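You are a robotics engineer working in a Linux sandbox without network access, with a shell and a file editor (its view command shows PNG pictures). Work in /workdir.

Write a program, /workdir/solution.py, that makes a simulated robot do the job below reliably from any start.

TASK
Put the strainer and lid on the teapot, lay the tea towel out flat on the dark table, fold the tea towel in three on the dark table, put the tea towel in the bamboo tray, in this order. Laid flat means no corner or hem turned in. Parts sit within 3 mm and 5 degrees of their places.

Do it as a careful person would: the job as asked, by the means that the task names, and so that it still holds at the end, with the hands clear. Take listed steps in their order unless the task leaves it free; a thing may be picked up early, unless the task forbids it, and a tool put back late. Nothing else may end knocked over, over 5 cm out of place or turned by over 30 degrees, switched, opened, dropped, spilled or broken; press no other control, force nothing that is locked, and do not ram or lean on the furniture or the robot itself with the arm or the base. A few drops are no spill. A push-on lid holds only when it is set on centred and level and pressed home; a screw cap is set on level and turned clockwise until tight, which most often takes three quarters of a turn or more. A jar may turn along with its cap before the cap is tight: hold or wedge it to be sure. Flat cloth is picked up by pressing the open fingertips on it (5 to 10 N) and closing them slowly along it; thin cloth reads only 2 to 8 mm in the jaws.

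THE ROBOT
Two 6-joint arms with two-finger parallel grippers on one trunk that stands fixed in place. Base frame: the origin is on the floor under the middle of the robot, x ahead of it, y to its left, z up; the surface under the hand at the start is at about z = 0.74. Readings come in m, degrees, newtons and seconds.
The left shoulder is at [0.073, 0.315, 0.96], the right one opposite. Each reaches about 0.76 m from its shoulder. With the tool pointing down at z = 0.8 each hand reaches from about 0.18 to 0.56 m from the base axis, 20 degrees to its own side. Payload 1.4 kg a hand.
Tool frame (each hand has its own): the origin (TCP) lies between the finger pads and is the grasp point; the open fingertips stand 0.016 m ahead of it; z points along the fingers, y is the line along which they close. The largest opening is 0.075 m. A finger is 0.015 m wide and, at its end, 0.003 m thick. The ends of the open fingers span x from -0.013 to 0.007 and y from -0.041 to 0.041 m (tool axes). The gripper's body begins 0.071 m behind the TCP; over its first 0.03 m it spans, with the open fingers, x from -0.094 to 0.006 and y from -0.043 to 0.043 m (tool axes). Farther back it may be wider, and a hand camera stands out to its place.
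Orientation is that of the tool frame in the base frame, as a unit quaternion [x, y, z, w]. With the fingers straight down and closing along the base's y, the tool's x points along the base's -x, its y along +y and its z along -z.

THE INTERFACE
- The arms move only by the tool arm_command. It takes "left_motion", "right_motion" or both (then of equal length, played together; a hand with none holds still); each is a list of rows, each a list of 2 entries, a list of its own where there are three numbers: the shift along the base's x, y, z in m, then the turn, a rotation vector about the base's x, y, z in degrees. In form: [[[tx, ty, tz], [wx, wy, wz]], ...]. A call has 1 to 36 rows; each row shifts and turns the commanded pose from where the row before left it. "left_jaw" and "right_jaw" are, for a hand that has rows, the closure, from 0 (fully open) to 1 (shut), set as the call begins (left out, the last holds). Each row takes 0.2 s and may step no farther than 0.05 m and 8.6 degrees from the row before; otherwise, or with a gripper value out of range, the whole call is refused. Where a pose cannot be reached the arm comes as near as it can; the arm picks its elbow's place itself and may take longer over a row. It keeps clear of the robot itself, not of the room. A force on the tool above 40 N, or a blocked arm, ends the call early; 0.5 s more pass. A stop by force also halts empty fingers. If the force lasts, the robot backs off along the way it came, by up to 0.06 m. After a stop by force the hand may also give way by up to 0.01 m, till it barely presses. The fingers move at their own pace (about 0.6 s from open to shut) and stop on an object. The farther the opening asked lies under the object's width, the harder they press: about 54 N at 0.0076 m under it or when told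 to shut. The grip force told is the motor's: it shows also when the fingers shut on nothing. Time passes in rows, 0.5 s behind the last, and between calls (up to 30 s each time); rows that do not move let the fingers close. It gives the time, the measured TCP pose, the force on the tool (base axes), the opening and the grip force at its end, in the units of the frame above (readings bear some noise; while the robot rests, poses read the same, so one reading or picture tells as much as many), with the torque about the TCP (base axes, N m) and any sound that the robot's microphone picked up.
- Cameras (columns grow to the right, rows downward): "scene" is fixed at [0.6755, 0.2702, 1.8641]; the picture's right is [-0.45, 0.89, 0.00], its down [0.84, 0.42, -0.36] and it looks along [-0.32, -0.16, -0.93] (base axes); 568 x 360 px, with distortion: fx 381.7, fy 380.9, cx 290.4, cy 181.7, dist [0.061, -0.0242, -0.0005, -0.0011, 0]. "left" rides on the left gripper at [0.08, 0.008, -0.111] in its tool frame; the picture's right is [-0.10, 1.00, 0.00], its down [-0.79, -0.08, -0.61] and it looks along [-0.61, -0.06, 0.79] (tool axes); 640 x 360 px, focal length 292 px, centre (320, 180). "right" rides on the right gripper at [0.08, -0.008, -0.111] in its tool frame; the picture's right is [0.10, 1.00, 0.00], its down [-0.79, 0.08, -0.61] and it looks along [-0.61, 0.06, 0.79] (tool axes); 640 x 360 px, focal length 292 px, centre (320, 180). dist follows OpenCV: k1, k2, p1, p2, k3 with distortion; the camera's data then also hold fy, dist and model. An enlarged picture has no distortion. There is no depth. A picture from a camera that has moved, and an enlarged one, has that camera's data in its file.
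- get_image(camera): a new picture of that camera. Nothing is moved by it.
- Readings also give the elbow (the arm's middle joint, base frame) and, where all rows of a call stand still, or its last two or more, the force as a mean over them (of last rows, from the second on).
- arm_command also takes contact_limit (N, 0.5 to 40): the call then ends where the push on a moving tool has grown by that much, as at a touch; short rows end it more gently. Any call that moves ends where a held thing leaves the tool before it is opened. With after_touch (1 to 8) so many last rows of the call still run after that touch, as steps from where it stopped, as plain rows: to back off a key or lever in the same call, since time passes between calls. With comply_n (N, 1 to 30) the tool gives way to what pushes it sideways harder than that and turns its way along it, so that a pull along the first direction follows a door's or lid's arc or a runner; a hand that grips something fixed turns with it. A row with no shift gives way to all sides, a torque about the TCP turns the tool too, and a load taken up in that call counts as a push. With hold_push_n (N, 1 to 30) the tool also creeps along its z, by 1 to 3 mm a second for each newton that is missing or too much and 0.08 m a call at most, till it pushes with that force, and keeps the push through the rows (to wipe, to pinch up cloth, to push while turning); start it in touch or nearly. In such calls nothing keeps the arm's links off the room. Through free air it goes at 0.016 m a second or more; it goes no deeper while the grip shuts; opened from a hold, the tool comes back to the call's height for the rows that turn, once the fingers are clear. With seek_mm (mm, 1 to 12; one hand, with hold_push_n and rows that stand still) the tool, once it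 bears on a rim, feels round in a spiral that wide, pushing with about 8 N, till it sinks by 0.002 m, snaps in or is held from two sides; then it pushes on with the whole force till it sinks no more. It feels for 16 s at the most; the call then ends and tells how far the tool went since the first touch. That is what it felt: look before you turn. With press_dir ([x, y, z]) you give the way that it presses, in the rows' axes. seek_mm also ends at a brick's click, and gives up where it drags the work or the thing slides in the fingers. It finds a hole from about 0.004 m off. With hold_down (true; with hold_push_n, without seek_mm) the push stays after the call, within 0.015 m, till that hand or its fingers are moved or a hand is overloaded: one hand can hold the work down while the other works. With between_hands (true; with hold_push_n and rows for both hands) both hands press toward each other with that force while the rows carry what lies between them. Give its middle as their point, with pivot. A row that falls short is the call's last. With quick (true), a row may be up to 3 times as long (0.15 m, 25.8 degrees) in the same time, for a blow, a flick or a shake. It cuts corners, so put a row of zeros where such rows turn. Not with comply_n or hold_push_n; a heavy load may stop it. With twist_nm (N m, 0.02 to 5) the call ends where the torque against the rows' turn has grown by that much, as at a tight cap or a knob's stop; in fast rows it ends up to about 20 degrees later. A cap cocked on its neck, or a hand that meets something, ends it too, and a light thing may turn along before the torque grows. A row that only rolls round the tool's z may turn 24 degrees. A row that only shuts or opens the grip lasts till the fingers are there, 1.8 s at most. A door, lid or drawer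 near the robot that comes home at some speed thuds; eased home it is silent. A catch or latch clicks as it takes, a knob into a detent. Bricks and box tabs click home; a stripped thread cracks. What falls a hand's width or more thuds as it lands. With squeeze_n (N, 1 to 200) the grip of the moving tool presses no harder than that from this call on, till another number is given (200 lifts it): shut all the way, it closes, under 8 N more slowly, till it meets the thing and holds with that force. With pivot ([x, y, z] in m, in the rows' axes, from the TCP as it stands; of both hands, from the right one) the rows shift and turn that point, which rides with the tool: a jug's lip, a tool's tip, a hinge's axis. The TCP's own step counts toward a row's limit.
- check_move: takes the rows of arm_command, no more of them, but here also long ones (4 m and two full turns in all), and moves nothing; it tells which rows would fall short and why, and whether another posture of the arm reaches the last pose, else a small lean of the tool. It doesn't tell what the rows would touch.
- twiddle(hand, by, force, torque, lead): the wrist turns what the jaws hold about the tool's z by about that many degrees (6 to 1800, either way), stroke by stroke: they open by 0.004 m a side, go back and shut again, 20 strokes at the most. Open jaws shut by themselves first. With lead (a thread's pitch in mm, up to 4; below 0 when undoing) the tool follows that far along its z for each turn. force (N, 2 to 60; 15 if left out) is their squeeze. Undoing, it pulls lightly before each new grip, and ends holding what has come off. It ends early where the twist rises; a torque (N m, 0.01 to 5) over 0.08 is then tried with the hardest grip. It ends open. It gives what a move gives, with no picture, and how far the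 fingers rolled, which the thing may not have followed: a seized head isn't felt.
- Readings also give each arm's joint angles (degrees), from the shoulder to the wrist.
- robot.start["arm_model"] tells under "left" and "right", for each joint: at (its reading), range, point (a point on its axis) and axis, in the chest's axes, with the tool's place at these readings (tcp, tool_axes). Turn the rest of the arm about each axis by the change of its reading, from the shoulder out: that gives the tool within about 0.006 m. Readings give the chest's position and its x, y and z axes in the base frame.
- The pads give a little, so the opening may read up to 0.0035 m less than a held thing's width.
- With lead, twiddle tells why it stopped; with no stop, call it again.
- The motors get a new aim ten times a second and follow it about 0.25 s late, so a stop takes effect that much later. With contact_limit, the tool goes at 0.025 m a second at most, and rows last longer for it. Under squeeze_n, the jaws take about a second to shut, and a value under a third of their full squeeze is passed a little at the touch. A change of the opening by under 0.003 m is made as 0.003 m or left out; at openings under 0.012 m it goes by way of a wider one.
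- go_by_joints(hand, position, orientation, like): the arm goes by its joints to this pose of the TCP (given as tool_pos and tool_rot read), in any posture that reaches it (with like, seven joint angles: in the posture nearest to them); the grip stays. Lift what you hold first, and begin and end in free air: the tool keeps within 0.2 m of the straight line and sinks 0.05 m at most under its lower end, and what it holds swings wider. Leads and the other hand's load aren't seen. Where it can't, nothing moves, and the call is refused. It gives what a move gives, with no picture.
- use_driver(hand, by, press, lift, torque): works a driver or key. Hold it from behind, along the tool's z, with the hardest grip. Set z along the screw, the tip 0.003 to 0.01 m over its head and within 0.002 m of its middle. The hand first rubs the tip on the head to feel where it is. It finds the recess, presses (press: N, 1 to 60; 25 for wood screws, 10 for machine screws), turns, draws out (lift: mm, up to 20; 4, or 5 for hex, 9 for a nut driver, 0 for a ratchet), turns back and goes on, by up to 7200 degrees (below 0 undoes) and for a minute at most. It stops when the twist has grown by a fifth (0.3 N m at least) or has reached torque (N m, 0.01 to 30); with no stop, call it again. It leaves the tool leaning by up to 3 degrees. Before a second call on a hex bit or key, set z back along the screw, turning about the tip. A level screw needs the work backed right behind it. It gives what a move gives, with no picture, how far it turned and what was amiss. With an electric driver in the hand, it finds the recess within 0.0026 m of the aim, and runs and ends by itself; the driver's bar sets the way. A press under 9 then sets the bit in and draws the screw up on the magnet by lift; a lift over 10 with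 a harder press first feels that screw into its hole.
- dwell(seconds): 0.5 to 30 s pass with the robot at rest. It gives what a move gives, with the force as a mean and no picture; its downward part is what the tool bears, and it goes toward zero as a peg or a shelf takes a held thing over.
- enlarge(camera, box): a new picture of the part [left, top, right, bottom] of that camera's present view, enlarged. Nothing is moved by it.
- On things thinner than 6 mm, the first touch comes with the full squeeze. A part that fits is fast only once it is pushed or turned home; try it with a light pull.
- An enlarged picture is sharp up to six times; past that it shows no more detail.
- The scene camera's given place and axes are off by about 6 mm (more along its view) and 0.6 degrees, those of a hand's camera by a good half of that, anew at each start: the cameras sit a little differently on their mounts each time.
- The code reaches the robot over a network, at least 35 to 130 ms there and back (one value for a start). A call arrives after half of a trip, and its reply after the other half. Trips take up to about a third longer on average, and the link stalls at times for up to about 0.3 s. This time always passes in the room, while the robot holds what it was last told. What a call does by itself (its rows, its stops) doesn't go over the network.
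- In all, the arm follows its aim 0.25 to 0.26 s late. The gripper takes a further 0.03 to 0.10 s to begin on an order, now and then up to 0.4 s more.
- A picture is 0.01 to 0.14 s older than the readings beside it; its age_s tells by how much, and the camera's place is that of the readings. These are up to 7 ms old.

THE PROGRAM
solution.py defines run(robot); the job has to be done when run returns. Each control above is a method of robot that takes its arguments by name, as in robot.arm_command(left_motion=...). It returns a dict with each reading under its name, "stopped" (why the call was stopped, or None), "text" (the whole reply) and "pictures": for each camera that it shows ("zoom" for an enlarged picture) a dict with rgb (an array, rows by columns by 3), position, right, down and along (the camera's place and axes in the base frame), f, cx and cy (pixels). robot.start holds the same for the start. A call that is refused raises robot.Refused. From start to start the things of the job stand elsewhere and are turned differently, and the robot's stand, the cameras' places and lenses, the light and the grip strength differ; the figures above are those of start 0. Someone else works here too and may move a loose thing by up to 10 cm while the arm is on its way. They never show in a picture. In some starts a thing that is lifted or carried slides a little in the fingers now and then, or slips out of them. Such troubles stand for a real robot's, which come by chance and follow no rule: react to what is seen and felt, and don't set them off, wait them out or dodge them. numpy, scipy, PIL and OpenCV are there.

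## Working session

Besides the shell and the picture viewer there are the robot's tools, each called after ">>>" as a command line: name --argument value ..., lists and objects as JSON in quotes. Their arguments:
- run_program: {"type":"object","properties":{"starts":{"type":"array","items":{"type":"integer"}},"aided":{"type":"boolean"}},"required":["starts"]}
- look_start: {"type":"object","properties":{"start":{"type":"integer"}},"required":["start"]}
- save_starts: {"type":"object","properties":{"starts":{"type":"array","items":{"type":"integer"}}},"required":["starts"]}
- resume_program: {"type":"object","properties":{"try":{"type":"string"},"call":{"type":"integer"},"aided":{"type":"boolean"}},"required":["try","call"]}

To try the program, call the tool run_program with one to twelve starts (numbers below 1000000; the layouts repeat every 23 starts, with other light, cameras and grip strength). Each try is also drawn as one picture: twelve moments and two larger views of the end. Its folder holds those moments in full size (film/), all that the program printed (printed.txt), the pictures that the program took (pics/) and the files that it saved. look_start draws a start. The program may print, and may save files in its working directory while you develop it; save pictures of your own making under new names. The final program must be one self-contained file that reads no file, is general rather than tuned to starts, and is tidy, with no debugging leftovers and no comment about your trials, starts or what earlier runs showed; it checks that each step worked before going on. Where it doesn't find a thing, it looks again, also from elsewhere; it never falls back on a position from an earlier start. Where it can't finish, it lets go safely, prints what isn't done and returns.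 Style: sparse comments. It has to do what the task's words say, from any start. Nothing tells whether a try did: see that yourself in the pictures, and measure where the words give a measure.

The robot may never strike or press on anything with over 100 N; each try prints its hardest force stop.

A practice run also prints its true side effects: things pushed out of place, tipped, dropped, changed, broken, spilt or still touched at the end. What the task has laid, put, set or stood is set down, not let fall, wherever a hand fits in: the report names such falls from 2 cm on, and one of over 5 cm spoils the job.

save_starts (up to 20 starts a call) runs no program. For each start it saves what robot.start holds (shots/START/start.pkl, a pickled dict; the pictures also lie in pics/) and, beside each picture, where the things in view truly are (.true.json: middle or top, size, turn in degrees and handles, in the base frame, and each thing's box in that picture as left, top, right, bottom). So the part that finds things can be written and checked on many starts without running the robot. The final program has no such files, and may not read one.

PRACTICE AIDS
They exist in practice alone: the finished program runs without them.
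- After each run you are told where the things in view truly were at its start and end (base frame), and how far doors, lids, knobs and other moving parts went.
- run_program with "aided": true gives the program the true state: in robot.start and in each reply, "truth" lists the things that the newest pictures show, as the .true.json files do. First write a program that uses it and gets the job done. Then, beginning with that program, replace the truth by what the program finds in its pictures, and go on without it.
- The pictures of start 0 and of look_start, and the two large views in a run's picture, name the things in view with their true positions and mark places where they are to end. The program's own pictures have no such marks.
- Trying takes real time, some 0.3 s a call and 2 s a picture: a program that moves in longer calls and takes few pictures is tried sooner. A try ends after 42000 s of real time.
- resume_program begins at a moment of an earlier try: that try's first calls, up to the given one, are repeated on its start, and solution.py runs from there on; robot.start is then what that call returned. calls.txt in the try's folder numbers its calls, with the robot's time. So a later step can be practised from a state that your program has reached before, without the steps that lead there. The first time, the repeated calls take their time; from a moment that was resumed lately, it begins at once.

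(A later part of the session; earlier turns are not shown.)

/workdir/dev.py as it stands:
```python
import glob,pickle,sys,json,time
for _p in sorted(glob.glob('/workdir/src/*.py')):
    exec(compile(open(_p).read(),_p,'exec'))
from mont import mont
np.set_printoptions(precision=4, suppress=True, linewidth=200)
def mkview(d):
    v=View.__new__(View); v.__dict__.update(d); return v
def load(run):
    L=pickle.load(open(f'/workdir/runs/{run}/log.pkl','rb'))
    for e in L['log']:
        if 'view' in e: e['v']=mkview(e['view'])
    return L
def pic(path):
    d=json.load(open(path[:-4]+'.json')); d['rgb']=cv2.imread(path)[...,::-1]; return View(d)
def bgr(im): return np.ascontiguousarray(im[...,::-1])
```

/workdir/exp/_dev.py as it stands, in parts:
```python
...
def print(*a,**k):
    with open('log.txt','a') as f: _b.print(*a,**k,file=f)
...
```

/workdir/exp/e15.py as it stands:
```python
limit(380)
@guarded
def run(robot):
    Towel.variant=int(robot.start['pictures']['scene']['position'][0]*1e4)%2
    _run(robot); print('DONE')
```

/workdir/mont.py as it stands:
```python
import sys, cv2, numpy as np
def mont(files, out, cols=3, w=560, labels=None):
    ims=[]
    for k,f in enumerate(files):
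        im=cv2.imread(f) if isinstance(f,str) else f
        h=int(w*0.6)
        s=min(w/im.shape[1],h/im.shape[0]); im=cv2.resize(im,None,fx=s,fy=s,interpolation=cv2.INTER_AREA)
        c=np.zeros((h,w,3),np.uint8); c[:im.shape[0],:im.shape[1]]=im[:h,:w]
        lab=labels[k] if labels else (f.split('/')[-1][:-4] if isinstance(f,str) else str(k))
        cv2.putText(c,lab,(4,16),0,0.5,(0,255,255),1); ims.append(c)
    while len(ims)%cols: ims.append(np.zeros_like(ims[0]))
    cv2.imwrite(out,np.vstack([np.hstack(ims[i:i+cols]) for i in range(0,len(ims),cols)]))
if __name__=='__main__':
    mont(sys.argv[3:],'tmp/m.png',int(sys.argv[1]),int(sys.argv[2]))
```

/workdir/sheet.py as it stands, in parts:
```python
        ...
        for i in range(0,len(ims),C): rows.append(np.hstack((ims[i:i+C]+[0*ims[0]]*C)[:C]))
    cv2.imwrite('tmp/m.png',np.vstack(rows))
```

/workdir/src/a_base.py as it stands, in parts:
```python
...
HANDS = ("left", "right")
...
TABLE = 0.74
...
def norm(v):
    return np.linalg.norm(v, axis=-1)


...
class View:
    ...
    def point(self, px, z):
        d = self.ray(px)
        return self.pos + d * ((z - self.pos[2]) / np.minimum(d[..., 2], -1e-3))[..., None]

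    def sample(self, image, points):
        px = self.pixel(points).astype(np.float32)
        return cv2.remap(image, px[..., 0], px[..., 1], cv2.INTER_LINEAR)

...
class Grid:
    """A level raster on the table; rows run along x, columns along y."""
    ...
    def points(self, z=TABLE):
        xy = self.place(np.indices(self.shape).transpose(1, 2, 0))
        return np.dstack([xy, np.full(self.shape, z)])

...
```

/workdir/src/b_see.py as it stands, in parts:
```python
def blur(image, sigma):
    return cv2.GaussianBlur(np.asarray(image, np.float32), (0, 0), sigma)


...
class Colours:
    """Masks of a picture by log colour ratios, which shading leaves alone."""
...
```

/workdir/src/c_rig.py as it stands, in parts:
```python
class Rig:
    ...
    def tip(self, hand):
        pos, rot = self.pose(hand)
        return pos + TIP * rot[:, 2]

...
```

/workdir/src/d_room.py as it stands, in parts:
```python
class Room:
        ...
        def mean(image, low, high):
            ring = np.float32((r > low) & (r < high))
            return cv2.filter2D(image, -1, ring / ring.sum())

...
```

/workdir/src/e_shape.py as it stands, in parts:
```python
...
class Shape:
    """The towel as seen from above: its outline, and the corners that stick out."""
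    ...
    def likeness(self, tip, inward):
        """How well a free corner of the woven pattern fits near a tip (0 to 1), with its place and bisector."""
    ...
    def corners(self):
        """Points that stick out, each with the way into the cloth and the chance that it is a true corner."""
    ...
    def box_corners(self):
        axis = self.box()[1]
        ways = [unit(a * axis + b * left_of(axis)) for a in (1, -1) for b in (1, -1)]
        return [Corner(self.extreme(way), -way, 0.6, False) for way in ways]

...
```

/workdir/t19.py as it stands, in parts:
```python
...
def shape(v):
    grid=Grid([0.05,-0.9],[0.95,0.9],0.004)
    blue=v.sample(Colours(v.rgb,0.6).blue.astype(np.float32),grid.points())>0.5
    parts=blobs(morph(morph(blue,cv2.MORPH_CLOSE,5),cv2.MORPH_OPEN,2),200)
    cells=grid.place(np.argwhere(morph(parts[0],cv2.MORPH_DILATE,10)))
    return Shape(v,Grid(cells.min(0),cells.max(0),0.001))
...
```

```bash
cd /workdir && cat > t46.py <<'E'
from dev import *
rows=[]
fs=sorted(glob.glob('shots/*/pics/000_scene.png'))+sorted(glob.glob('runs/0[12][089]_start*/pics/000_scene.png'))
for f in fs:
    s=int(f.split('/')[1].split('start')[-1]); T={t['name']:t for t in json.load(open(f'shots/{s%23}/pics/000_scene.true.json'))['things']}
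    v=pic(f); c=Colours(v.rgb)
    if 'bamboo tray' not in T: continue
    tr=np.array(T['bamboo tray']['centre']); 
    P=Grid(tr[:2]-[.12,.06],tr[:2]+[.12,.06],.004).points(); Q=Grid([.33,-.45],[.73,.45],.004).points()
    g=lambda im,P,q=50:np.percentile(v.sample(im,P),q)
    wood=v.sample(c.wood.astype(np.float32),Q)>.99
    tw,tl=np.median(v.sample(c.warm,Q)[wood]),np.median(v.sample(c.leafy,Q)[wood])
    rows.append([s,tw,tl,wood.mean(),g(c.warm,P),g(c.leafy,P),g(c.light,P)-np.median(v.sample(c.light,Q)[wood])])
R=np.array(rows); print(len(R))
for n,x in (('tw',R[:,1]),('tl',R[:,2]),('wood',R[:,3]),('trayw',R[:,4]),('trayl',R[:,5]),('dw',R[:,4]-R[:,1]),('dl',R[:,5]-R[:,2]),('dlight',R[:,6])): print(n,np.percentile(x,[0,3,10,50,90,97,100]).round(3))
print(R[R[:,0]==253])
E
python3 t46.py
```

```text
74
tw [0.19  0.234 0.265 0.313 0.382 0.428 0.463]
tl [-0.067 -0.067 -0.056 -0.038 -0.019 -0.013 -0.008]
wood [0.296 0.57  0.619 0.716 0.801 0.831 0.851]
trayw [0.449 0.583 0.605 0.668 0.711 0.728 0.783]
trayl [0.068 0.079 0.089 0.107 0.121 0.127 0.135]
dw [0.16  0.248 0.291 0.353 0.378 0.386 0.392]
dl [0.12  0.132 0.136 0.144 0.151 0.153 0.157]
dlight [0.534 0.558 0.594 0.644 0.723 0.753 0.825]
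[[253.       0.1904  -0.0151   0.2957   0.449    0.1307   0.8253]]
```

```bash
cd /workdir && cat > t47.py <<'E'
from dev import *
import os
rows=[];H=[]
fs=sorted(glob.glob('shots/*/pics/000_scene.png'))+sorted(glob.glob('runs/0[12][089]_start*/pics/000_scene.png'))
Q=Grid([.3,-.6],[.75,.6],.004).points()
for f in fs:
    s=int(f.split('/')[1].split('start')[-1]); v=pic(f)
    lg=np.log(v.sample(blur(v.rgb,.7),Q)+1).reshape(-1,3); w=lg[:,0]-lg[:,2]; l=lg[:,1]-(lg[:,0]+lg[:,2])/2
    y=lg[:,1]-lg[:,2]; k=y>np.percentile(y,94)
    T={t['name']:t for t in json.load(open(f'shots/{s%23}/pics/000_scene.true.json'))['things']}
    if 'tea towel' not in T: continue
    c=np.array(T['tea towel']['centre'])[:2]; near=(norm(Q[...,:2]-c)<.07).ravel(); wh=near&(lg[:,0]>np.percentile(lg[near,0],93))
    rows.append([s,np.median(w),np.median(l),np.median(w[k]),np.median(l[k]),np.median(w[wh]),np.median(l[wh])])
    if 'runs' in f:
        for h in HANDS:
            ps=sorted(glob.glob(os.path.dirname(f)+f'/*_{h}.png'))[1:4]
            a=[];b=[]
            for p in ps:
                c=Colours(pic(p).rgb); inner=np.zeros(c.light.shape,bool); inner[205:235,212:228]=inner[205:235,412:428]=True
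                wood=(c.leafy<.05)&(c.warm>0.03)&(c.light>3.2); wood[170:]=False
                a.append([np.median(c.warm[inner]),np.median(c.leafy[inner]),np.median(c.warm[wood]),np.median(c.leafy[wood]),c.wood[wood].mean()])
            H.append([s,*np.median(a,0)])
R=np.array(rows); H=np.array(H)
print('std',R.std(0)[1:].round(3),'mean',R.mean(0)[1:].round(3)); print('warm: tab-white',(R[:,1]-R[:,5]).std().round(3),'tray-white',(R[:,3]-R[:,5]).std().round(3),'leafy',(R[:,2]-R[:,6]).std().round(3),(R[:,4]-R[:,6]).std().round(3)); print(R[R[:,0]==253])
print('hand',H.mean(0)[1:].round(3),H.std(0)[1:].round(3),H.min(0)[1:].round(2),H.max(0)[1:].round(2),(H[:,3]-H[:,1]).std().round(3))
E
python3 t47.py
```

```text
std [0.051 0.013 0.046 0.012 0.047 0.01 ] mean [ 0.339 -0.033  0.687  0.11  -0.017  0.002]
warm: tab-white 0.037 tray-white 0.032 leafy 0.005 0.005
[[253.       0.0993  -0.0058   0.4626   0.133   -0.2146   0.0235]]
hand [ 0.044 -0.011  0.369 -0.04   0.954] [0.065 0.013 0.057 0.01  0.041] [-0.16 -0.04  0.21 -0.07  0.67] [ 0.21  0.02  0.52 -0.02  0.99] 0.024
```

```bash
cd /workdir && python3 - <<'E'
from dev import *
for s in (273,256,258,268):
    L=[e for e in load(f'020_start{s}')['log'] if e['tag']=='look']
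    print(s,' '.join(f"{i}:{(np.r_[e['room']['pot']-L[0]['room']['pot'],e['room']['tray'][0]-L[0]['room']['tray'][0]]*1000).round(0).astype(int).tolist()}" for i,e in enumerate(L)).replace(', ',','), L[0]['room']['pot'])
E
for s in 265 273 268 262; do grep "^LOOK" runs/020_start$s/log.txt | grep -v "faults=None" | cut -c1-100; done; for s in 258 265 273; do grep -B7 "MISHAP" runs/020_start$s/log.txt | grep "SHUT\|MISHAP" | sed -e 's/np.str_//; s/  */ /g'; done; grep -A3 "^LOOK 2 \|^LOOK 6 " runs/020_start274/log.txt | grep -v SHUT | cut -c1-160
```

```text
273 0:[0,0,0,0] 1:[0,-1,0,-2] 2:[0,0,0,-2] 3:[0,0,1,-1] 4:[0,0,1,1] 5:[0,0,1,-1] 6:[-10,19,0,-1] 7:[-9,19,4,0] 8:[-9,20,4,0] 9:[-9,20,4,-2] 10:[-9,19,4,-1] [0.4032 0.0071]
256 0:[0,0,0,0] 1:[0,1,1,0] 2:[0,1,0,0] 3:[1,0,1,0] 4:[0,1,1,0] 5:[0,1,0,1] 6:[0,1,1,0] 7:[0,1,1,0] 8:[0,1,0,-1] 9:[2,3,2,0] [0.5181 0.1365]
258 0:[0,0,0,0] 1:[0,0,0,0] 2:[0,0,-6,-1] 3:[0,0,-6,0] 4:[0,-1,-6,-1] 5:[0,-1,-8,-1] 6:[0,-1,-8,-1] 7:[0,0,-8,0] 8:[0,-1,-11,-2] 9:[0,0,-11,-2] 10:[0,0,-13,-3] [0.4397 0.345 ]
268 0:[0,0,0,0] 1:[0,0,-1,0] 2:[0,0,-1,-1] 3:[0,-1,-1,0] 4:[0,1,-1,-1] 5:[0,0,-1,-1] 6:[1,1,0,0] 7:[0,-1,0,-1] 8:[0,0,0,-1] 9:[0,0,0,-1] 10:[0,0,0,0] [0.6069 0.0867]
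LOOK 8 t=291 real=3336 call=176 area=0.115 box=[0.418 0.297] faults=1 ready
LOOK 9 t=324 real=3687 call=196 area=0.118 box=[0.415 0.303] faults=1 ready
LOOK 10 t=357 real=4059 call=216 area=0.117 box=[0.421 0.299] faults=2 ready
LOOK 4 t=158 real=1881 call=105 area=0.123 box=[0.425 0.301] faults=2 
LOOK 8 t=301 real=3426 call=172 area=0.118 box=[0.415 0.295] faults=1 ready
LOOK 9 t=331 real=3740 call=193 area=0.118 box=[0.415 0.296] faults=1 ready
LOOK 10 t=361 real=4026 call=214 area=0.119 box=[0.416 0.296] faults=1 ready
 SHUT l z=0.737 F=9 lean=1 open=37 w=0.0 (0, 'B', True)
 SHUT r z=0.737 F=12 lean=22 open=37 w=1.0 (0, 'B', True)
 SHUT l z=0.740 F=11 lean=23 open=38 w=2.1 (1, ('P'), True)
 lay MISHAP t 113.1
 SHUT l z=0.742 F=11 lean=30 open=38 w=1.9 (0, 'B', False)
 SHUT r z=0.738 F=10 lean=11 open=38 w=0.4 (0, 'B', True)
 SHUT r z=0.740 F=11 lean=22 open=37 w=1.7 (1, ('D'), True)
 lay_flat MISHAP t 179.2
 SHUT l z=0.741 F=16 lean=11 open=38 w=2.1 (0, 'B', False)
 SHUT r z=0.737 F=13 lean=11 open=37 w=1.7 (0, 'B', False)
 lay_flat MISHAP t 375.7
LOOK 2 t=84 real=930 call=52 area=0.070 box=[0.484 0.233] faults=None 
    truth [[0.564, -0.47, 0.757], [0.335, -0.321, 0.741], [0.57, 0.016, 0.751], [0.341, -0.152, 0.741]] open 0.58 top 0.779
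   choose -> {'r': (array([ 0.34, -0.15]), 1.0, True)} t 84.4
--
LOOK 6 t=201 real=2192 call=117 area=0.069 box=[0.478 0.241] faults=None 
    truth [[0.349, -0.29, 0.751], [0.572, -0.453, 0.752], [0.365, -0.143, 0.741], [0.583, 0.02, 0.752]] open 0.56 top 0.775
   choose -> {'r': (array([ 0.35, -0.3 ]), 1.0, True)} t 200.7
```

```bash
cd /workdir && sed -n '/^11[0-9] /p' runs/020_start273/moves.txt | sed -e 's/  */ /g' | cut -c1-260; grep -A8 "^LOOK 5 " runs/020_start273/log.txt | cut -c1-150 | head -9; python3 - <<'E'
from dev import *
from sheet import crop
ims=[]
for s,n in ((262,8),(262,10),(265,9),(265,10),(268,4),(261,4),(256,6),(272,6)):
    e=[e for e in load(f'020_start{s}')['log'] if e['tag']=='look'][n]; v=e['v']
    c=v.point(np.array(v.rgb.shape[1::-1])/2,TABLE)[:2]; sh=Shape(v,Grid(c-.3,c+.3,.001)); cs=sh.corners(); row=[]
    for b in sorted(sh.box_corners(),key=lambda b:(b.tip[0]>c[0],-b.tip[1])):
        G=Grid(b.tip+.02*b.inward-.045,b.tip+.02*b.inward+.045,.00045); im=bgr(v.sample(v.rgb,G.points(.743)))[::-1,::-1].copy()
        like=sh.likeness(b.tip,b.inward)[0]; ok=any(k.flat and norm(k.tip-b.tip)<.01 for k in cs)
        cv2.putText(im,f"{s}.{n} {like:.2f} {'ok' if ok else 'BAD'}",(3,14),0,.5,(0,255,255),1); row.append(im[:200,:200])
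    ims.append(np.hstack(row))
cv2.imwrite('tmp/m.png',np.vstack([np.hstack(ims[i:i+2]) for i in range(0,8,2)]))
E
```

```text
111 t=188 n=22 | l tip=[ 0.488 -0.066 0.85 ] lag=[ 4. -7. 8.] z=[-0.1 -0.5 -0.9] F=[-1. -0. -0.] w=37.8/0 | r tip=[ 0.295 -0.219 0.862] lag=[ 1. -2. -2.] z=[ 0.2 -0.1 -1. ] F=[-4. -1. -0.] w=37.8/0 
114 t=191 n=3 | l tip=[ 0.504 -0.079 0.784] lag=[-11. 5. -22.] z=[ 0. -0.5 -0.8] F=[-11. 7. 2.] w=37.8/0 | r tip=[ 0.298 -0.22 0.764] lag=[-1. -0. -2.] z=[ 0.2 -0.1 -1. ] F=[-1. -2. 2.] w=37.8/0 
115 t=193 n=8 | l tip=[ 0.498 -0.079 0.76 ] lag=[-20. 18. -57.] z=[ 0. -0.5 -0.8] F=[-12. 11. 14.] w=37.4/0 | r tip=[ 0.294 -0.221 0.737] lag=[-6. -2. -8.] z=[ 0.2 -0.1 -1. ] F=[0. 0. 1.] w=37.8/0 !!right hand out of reach, approached as far as the arm can: ro
116 t=194 n=2 | l tip=[ 0.488 -0.069 0.74 ] lag=[ 9. -9. 19.] z=[-0. -0.5 -0.9] F=[-10. 9. 10.] w=10.9/57 | r tip=[ 0.292 -0.222 0.736] lag=[2. 1. 1.] z=[ 0.2 -0.1 -1. ] F=[2. 0. 0.] w=1.6/57 
118 t=196 n=11 | l tip=[ 0.463 -0.063 0.816] lag=[-97. -58. 335.] z=[-0. -0.6 -0.8] F=[ 0. -0. 0.] w=0.0/41 | r tip=[ 0.294 -0.236 0.864] lag=[ 62. -101. 289.] z=[ 0.2 0.1 -1. ] F=[ 1. -0. 0.] w=1.6/57 STOP stopped in row 4 (left hand): the held thing left the
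119 t=198 n=1 | l tip=[ 0.462 -0.063 0.815] lag=[ 1. -0. 1.] z=[-0. -0.6 -0.8] F=[ 2. -1. -0.] w=52.5/0 
LOOK 5 t=182 real=2073 call=110 area=0.069 box=[0.491 0.246] faults=None 
    truth [[0.497, -0.536, 0.756], [0.302, -0.346, 0.741], [0.484, -0.042, 0.764], [0.27, -0.2, 0.754]] open 0.59 top 0.771
   choose -> {'l': (array([ 0.49, -0.06]), 0.8, False), 'r': (array([ 0.28, -0.22]), 1.0, True)} t 181.5
    SHUT l z=0.760 F=14 lean=32 open=37 w=10.9 (0, 'B', False)
    SHUT r z=0.737 F=1 lean=10 open=38 w=1.6 (0, 'B', True)
   put_down -> None t 206.3
LOOK 6 t=209 real=2330 call=126 area=0.066 box=[0.489 0.201] faults=None 
    truth [[0.464, -0.531, 0.754], [0.298, -0.345, 0.741], [0.41, -0.038, 0.749], [0.295, -0.271, 0.766]] open 0.56 top 0.779
   choose -> {'l': (array([ 0.42, -0.06]), 1.0, True), 'r': (array([ 0.5 , -0.53]), 0.8, False)} t 208.8
```

```bash
cd /workdir && wc -l src/*.py exp/_dev.py exp/e15.py exp/e16.py && cat src/a_base.py src/b_see.py
```

```text
  197 src/a_base.py
  180 src/b_see.py
  188 src/c_rig.py
  215 src/d_room.py
  102 src/e_round.py
  118 src/e_shape.py
  209 src/f_teapot.py
  359 src/f_towel.py
   14 src/z_run.py
  100 exp/_dev.py
    5 exp/e15.py
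   28 exp/e16.py
 1715 total
"""Closes the teapot, then spreads, folds and stows the tea towel."""
import collections
import copy
import itertools

import cv2
import numpy as np
from scipy import linalg, ndimage, optimize
from scipy.spatial.transform import Rotation, Slerp

HANDS = ("left", "right")
OTHER = {"left": "right", "right": "left"}
SIDE = {"left": 1, "right": -1}
UP = np.array([0.0, 0.0, 1.0])
TIP = 0.016
TABLE = 0.74


class Failure(Exception):
    """A step can't be finished."""


class Mishap(Exception):
    """A move went wrong; the step can be tried again."""


def unit(v):
    v = np.asarray(v, float)
    return v / (np.linalg.norm(v, axis=-1, keepdims=True) + 1e-12)


def norm(v):
    return np.linalg.norm(v, axis=-1)


def dot(a, b):
    return (a * b).sum(-1)


def left_of(v):
    return np.stack([-v[..., 1], v[..., 0]], -1)


def at(xy, z):
    return np.array([xy[0], xy[1], z], float)


def heading(deg):
    return np.stack([np.cos(np.radians(deg)), np.sin(np.radians(deg))], -1)


def bearing(v):
    return float(np.degrees(np.arctan2(v[1], v[0])))


def over(value, limit, scale):
    """A cost that is zero up to the limit and one a scale beyond it."""
    return (np.maximum(0, (value - limit) / scale)) ** 2


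def wrap(deg):
    return (deg + 180.0) % 360.0 - 180.0


def turn(rotvec_deg):
    return Rotation.from_rotvec(rotvec_deg, degrees=True).as_matrix()


def turn_of(matrix):
    return Rotation.from_matrix(matrix).as_rotvec(degrees=True)


def tool(yaw=0.0, lean=0.0, roll=0.0):
    """Fingers down, leaning toward the heading yaw, closing across it."""
    return turn([0, 0, yaw]) @ turn([0, 180 - lean, 0]) @ turn([roll, 0, 0])


class View:
    """A picture and the pinhole camera that took it."""

    def __init__(self, pic):
        self.rgb = np.ascontiguousarray(pic["rgb"], np.uint8)
        self.pos = np.array(pic["position"], float)
        u, _, vt = np.linalg.svd(np.column_stack([pic["right"], pic["down"], pic["along"]]))
        self.rot = u @ vt
        self.f = np.array([pic["f"], pic.get("fy", pic["f"])], float)
        self.c = np.array([pic["cx"], pic["cy"]], float) - 0.5
        if "dist" in pic:
            k = np.array([[self.f[0], 0, self.c[0]], [0, self.f[1], self.c[1]], [0, 0, 1]])
            self.rgb = cv2.undistort(self.rgb, k, np.array(pic["dist"], float))

    def pixel(self, p):
        q = (np.asarray(p, float) - self.pos) @ self.rot
        return q[..., :2] / np.maximum(q[..., 2:], 1e-3) * self.f + self.c

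    def ray(self, px):
        q = (np.asarray(px, float) - self.c) / self.f
        return np.concatenate([q, np.ones_like(q[..., :1])], -1) @ self.rot.T

    def point(self, px, z):
        d = self.ray(px)
        return self.pos + d * ((z - self.pos[2]) / np.minimum(d[..., 2], -1e-3))[..., None]

    def sample(self, image, points):
        px = self.pixel(points).astype(np.float32)
        return cv2.remap(image, px[..., 0], px[..., 1], cv2.INTER_LINEAR)

    def moved(self, error, pivot):
        """The same picture from a camera turned (degrees) about pivot and shifted (mm)."""
        view = copy.copy(self)
        r = turn(error[:3])
        view.rot, view.pos = r @ self.rot, pivot + r @ (self.pos - pivot) + error[3:] / 1000
        return view


class Grid:
    """A level raster on the table; rows run along x, columns along y."""

    def __init__(self, low, high, cell):
        self.low, self.cell = np.array(low, float), cell
        self.shape = tuple(np.round((np.array(high) - self.low) / cell).astype(int))

    def points(self, z=TABLE):
        xy = self.place(np.indices(self.shape).transpose(1, 2, 0))
        return np.dstack([xy, np.full(self.shape, z)])

    def place(self, index):
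        return self.low + np.asarray(index) * self.cell

    def index(self, p):
        return (np.asarray(p)[..., :2] - self.low) / self.cell

    def read(self, image, p):
        u = self.index(p)
        return ndimage.map_coordinates(image, [u[..., 0].ravel(), u[..., 1].ravel()], order=1).reshape(u.shape[:-1])


class Arm:
    """Closed-form kinematics, with the dimensions taken from the robot's arm model."""

    STIFFNESS = np.array([80, 80, 80, 20, 20, 20])

    def __init__(self, model, chest):
        p = np.array(model["point"]) + chest
        axis = np.array(model["axis"])
        axes = np.array(model["tool_axes"]).T
        self.base = p[0, :2]
        self.side = np.sign(axis[0, 2])
        self.shoulder = np.array([norm(p[1, :2] - p[0, :2]), p[1, 2]])
        self.upper, self.fore = norm(p[3] - p[1]), norm(p[4] - p[3])
        centre = p[5] + axis[5] * ((p[6] - p[5]) @ axis[5])
        self.link = norm(centre - p[4])
        self.wrist = axes.T @ (centre - np.array(model["tcp"]) - chest)
        bend = np.degrees(np.arccos(unit(p[3] - p[1]) @ unit(p[4] - p[3])))
        self.kink = model["at"][3] - bend
        self.range = np.array(model["range"])[[0, 1, 3, 4, 5, 6]]
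        self.range[2, 0] = -180

    def solve(self, pos, rot):
        """For one pose or many: joint angles, the joints' axes and places, and the reach to spare."""
        x, y, z = np.moveaxis(rot, -1, 0)
        w = pos + rot @ self.wrist
        out = unit((w - at(self.base, 0)) * [1, 1, 0])
        across = np.cross(UP, out)
        pitch = np.arctan2(dot(z, out), z[..., 2]) % (2 * np.pi)

        def pitched(angle):
            return np.sin(angle)[..., None] * out + np.cos(angle)[..., None] * UP

        shoulder = at(self.base, self.shoulder[1]) + out * self.shoulder[0]
        d = w - self.link * pitched(pitch) - shoulder
        c = np.clip((dot(d, d) - self.upper ** 2 - self.fore ** 2) / (2 * self.upper * self.fore), -1, 1)
        bend = np.arccos(c)
        lift = np.arctan2(dot(d, out), d[..., 2]) - np.arctan2(self.fore * np.sin(bend), self.upper + self.fore * c)
        hinge = pitched(pitch - np.pi / 2)
        q = np.degrees(np.stack([self.side * np.arctan2(out[..., 1], out[..., 0]), lift, bend, pitch - lift - bend,
                                 np.arccos(np.clip(-dot(z, across), -1, 1)),
                                 np.arctan2(dot(y, hinge), -dot(x, hinge))], -1))
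        q[..., 2:4] += [self.kink, -self.kink]
        axes = np.stack([0 * z + UP, across, across, across, hinge, z], -2)
        foot = 0 * w + at(self.base, 0)
        places = np.stack([foot, shoulder, shoulder + self.upper * pitched(lift), shoulder + d, w, w], -2)
        return q, axes, places, self.upper + self.fore - norm(d)

    def margin(self, pos, rot):
        """Joint angles, and the room to the nearest joint limit, full stretch or the trunk; 2 mm count as a degree."""
        q, axes, places, slack = self.solve(pos, rot)
        heel = places[..., 4, :] - 0.08 * axes[..., 4, :] + 0.03 * rot[..., 2]
        front = np.min([pos[..., 0] + 0.05, places[..., 4, 0], heel[..., 0] + 0.08], 0)
        slack = np.minimum(slack, 0.018 + front - np.interp(pos[..., 2], [0.8, 0.88], [0.27, 0.2]))
        return q, np.minimum(np.minimum(q - self.range[:, 0], self.range[:, 1] - q).min(-1), slack * 500)

    def give(self, pos, rot, force):
        """How far the soft joints let the fingertips yield to a force on them."""
        _, axes, places, _ = self.solve(pos, rot)
        lever = np.cross(axes, pos + TIP * rot[:, 2] - places)
        return lever.T @ (lever @ force / self.STIFFNESS)


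def blur(image, sigma):
    return cv2.GaussianBlur(np.asarray(image, np.float32), (0, 0), sigma)


def disc(radius):
    return cv2.getStructuringElement(cv2.MORPH_ELLIPSE, (2 * radius + 1,) * 2)


def morph(mask, operation, radius):
    return cv2.morphologyEx(mask.astype(np.uint8), operation, disc(radius)) > 0


def blobs(mask, least=1):
    """The connected parts of a mask, largest first."""
    _, labels, stats, _ = cv2.connectedComponentsWithStats(mask.astype(np.uint8))
    order = 1 + np.argsort(-stats[1:, cv2.CC_STAT_AREA])
    return [labels == k for k in order[:12] if stats[k, cv2.CC_STAT_AREA] >= least]


class Colours:
    """Masks of a picture by log colour ratios, which shading leaves alone."""

    def __init__(self, rgb, sigma=1.0):
        r, self.light, b = np.log(blur(rgb, sigma) + 1).transpose(2, 0, 1)
        self.warm, self.leafy = r - b, self.light - (r + b) / 2
        lit = self.light > 3.2
        self.blue = lit & (self.warm < -0.27) & (self.leafy > -0.07) & (self.light > 3.7)
        self.green = lit & (self.leafy > 0.075) & (abs(self.warm) < 0.2)
        self.bamboo = lit & (self.warm > 0.5) & (self.leafy > 0.06)
        self.wood = lit & (self.warm > 0.13) & (self.leafy < 0.03)


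def grain(view, grid):
    """The table's grain from above, at even contrast, and its mask."""
    colours = Colours(view.rgb, 1.5)
    points = grid.points()
    steep = norm(points - view.pos) < 2.1 * (view.pos[2] - TABLE)
    wood = morph(morph(colours.wood, cv2.MORPH_OPEN, 3), cv2.MORPH_ERODE, 3)
    mask = ((view.sample(wood.astype(np.float32), points) > 0.99) & steep).astype(np.float32)
    image = blur(view.rgb, max(0.3, 0.4 * grid.cell * view.f[0] / (view.pos[2] - TABLE)))
    level = view.sample(np.log(np.maximum(image[..., 0] - 0.6 * image[..., 2], 0) + 8), points)

    def mean(values, across, along):
        sigma = np.array([across, along]) / grid.cell
        return ndimage.gaussian_filter(values * mask, sigma) / (ndimage.gaussian_filter(mask, sigma) + 1e-4)

    band = mean(level, 0.0015, 0.003) - mean(level, 0.007, 0.007)
    return band / np.sqrt(mean(band ** 2, 0.012, 0.012) + 1e-5) * mask, mask


def white_or_blue(c):
    """Blue checks, and whatever has the colour of the white ones between them."""
    blue = morph(c.blue, cv2.MORPH_OPEN, 1)
    near = morph(blue, cv2.MORPH_DILATE, 4) & ~blue
    if blue.sum() < 30:
        return blue
    white = near & (c.light > np.percentile(c.light[near], 80))
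    warm, light = np.median(c.warm[white]), np.median(c.light[white])
    pale = (c.warm < warm + 0.13) & (c.light > light - 0.55)
    shaded = (c.warm < warm + 0.04) & (c.light > light - 1.0)
    return blue | (pale | shaded) & ~c.green


class Ground:
    """The table as the scene camera shows it, for placing the hand cameras."""

    def __init__(self):
        self.grid = Grid([0.0, -1.0], [1.1, 1.0], 0.002)
        self.grain = np.zeros(self.grid.shape, np.float32)

    def add(self, view):
        band, _ = grain(view, self.grid)
        frame = np.pad(np.ones(np.array(view.rgb.shape[:2]) - 12, np.float32), 6)
        inside = view.sample(frame, self.grid.points()) > 0.99
        self.grain[inside] = band[inside]

    def locate(self, view, pivot, mean, spread):
        """The error of a hand camera's pose, given a prior for it; None if the match is poor."""
        guess = view.moved(mean, pivot)
        corner = np.round(self.grid.index(guess.point([320, 90], TABLE))).astype(int) - 100
        reach = int(np.clip(np.sqrt(spread[3:5, 3:5].trace()), 5, 30) * 1.2)
        corner = np.clip(corner, reach, np.array(self.grid.shape) - 200 - reach)
        grid = Grid(self.grid.place(corner), self.grid.place(corner + 200), self.grid.cell)
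        band, mask = grain(guess, grid)
        if mask.sum() < 1500:
            return None
        around = self.grain[corner[0] - reach:corner[0] + 200 + reach, corner[1] - reach:corner[1] + 200 + reach]
        quad = np.array([[40, 40], [40, 160], [160, 160], [160, 40]], np.float32)
        quad_px = guess.pixel(np.c_[grid.place(quad), np.full(4, TABLE)])
        count = int(np.clip(np.sqrt(np.linalg.det(spread[:3, :3])) * 20, 25, 600))
        weight = np.linalg.inv(np.linalg.cholesky(spread))
        starts = []
        for error in np.random.default_rng(0).multivariate_normal(mean, spread, count):
            error[3:5] = mean[3:5]
            target = grid.index(view.moved(error, pivot).point(quad_px, TABLE)).astype(np.float32)
            warped = cv2.warpPerspective(band, cv2.getPerspectiveTransform(quad[:, ::-1].copy(), target[:, ::-1].copy()), (200, 200))
            _, best, _, (j, i) = cv2.minMaxLoc(cv2.matchTemplate(around, warped, cv2.TM_CCORR))
            error[3:5] += (np.array([i, j]) - reach) * grid.cell * 1000
            starts.append((best / np.sqrt((warped ** 2).sum() + 1), error))
        cells = np.argwhere(mask > 0)
        cells = cells[::max(1, len(cells) // 5000)]
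        px, seen = guess.pixel(np.c_[grid.place(cells), np.full(len(cells), TABLE)]), band[tuple(cells.T)]
        scale = np.sqrt(mask.sum() / len(cells) / 25)

        def expected(error):
            return self.grid.read(self.grain, view.moved(error, pivot).point(px, TABLE))

        def residual(error):
            return np.r_[(expected(error) - 0.7 * seen) * scale / 0.7, weight @ (error - mean)]

        def slope(error):
            steps = np.diag([0.05] * 3 + [0.3] * 3)
            return np.stack([(residual(error + e) - residual(error - e)) / (2 * e.sum()) for e in steps], 1)

        fits = [optimize.least_squares(residual, error, slope, x_scale=[0.3] * 3 + [1] * 3, max_nfev=20)
                for _, error in sorted(starts, key=lambda s: -s[0])[:6]]
        fit = max(fits, key=lambda f: np.corrcoef(expected(f.x), seen)[0, 1] - 0.002 * (f.fun[-6:] ** 2).sum())
        match = np.corrcoef(expected(fit.x), seen)[0, 1]
        if not match > 0.45:
            return None
        return fit.x, np.linalg.inv(fit.jac[:-6].T @ fit.jac[:-6] + 1e-3 * np.eye(6)), match


def fingertips(views):
    """Pixels of the two open fingertips, from several pictures of one hand camera."""
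    votes = []
    for view in views:
        c = Colours(view.rgb, 0.7)
        inner = np.zeros(c.light.shape, bool)
        inner[205:235, 212:228] = inner[205:235, 412:428] = True
        warm, light = np.median(c.warm[inner]), np.median(c.light[inner])
        votes.append((abs(c.warm - warm) < 0.14) & (c.light < light + 0.55))
    mask = morph(np.mean(votes, 0) > 0.6, cv2.MORPH_OPEN, 1)
    tips = []
    for left in (200, 360):
        parts = [b for b in blobs(mask[100:200, left:left + 80], 200) if b[-1].any()]
        if not parts:
            return None
        rows, columns = np.nonzero(parts[0])
        tips.append([left + columns[rows < rows.min() + 3].mean(), 100 + rows.min() - 0.5])
    return np.array(tips)


class Drift:
    """Learns how far a hand truly is from its reading: joint offsets plus a local rest."""

    LOCAL = np.diag([0.4, 0.4, 0.3, 2.0, 2.5, 2.0]) ** 2
    NOISE = np.diag([0.25, 0.25, 0.2, 1.0, 2.0, 1.0]) ** 2

    def __init__(self, arm):
        self.arm = arm
        self.poses, self.errors, self.spreads = [], [], []
        self.inverse = None

    def describe(self, pos, rot):
        q, axes, places, _ = self.arm.solve(pos, rot)
        axes = np.r_[1.8 * axes, np.diag([0.5, 0.5, 1.0])]
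        places = np.r_[places, [[0.45, 0, TABLE]] * 3]
        twists = np.c_[axes, np.cross(np.radians(axes), pos - places) * 1000]
        return q, np.r_[twists, np.c_[np.zeros((3, 3)), np.diag([13, 13, 6])]].T

    def kernel(self, a, b):
        return a[1] @ b[1].T + self.LOCAL * np.exp(-0.5 * (((a[0] - b[0]) / 25) ** 2).sum())

    def predict(self, pos, rot):
        here = self.describe(pos, rot)
        spread = self.kernel(here, here) + self.NOISE
        if not self.poses:
            return np.zeros(6), spread
        k = np.hstack([self.kernel(here, other) for other in self.poses])
        return k @ self.inverse @ np.concatenate(self.errors), spread - k @ self.inverse @ k.T

    def add(self, pos, rot, error, spread):
        self.poses.append(self.describe(pos, rot))
        self.errors.append(error)
        self.spreads.append(spread + self.NOISE)
        k = np.block([[self.kernel(a, b) for b in self.poses] for a in self.poses])
        self.inverse = np.linalg.inv(k + linalg.block_diag(*self.spreads))
```

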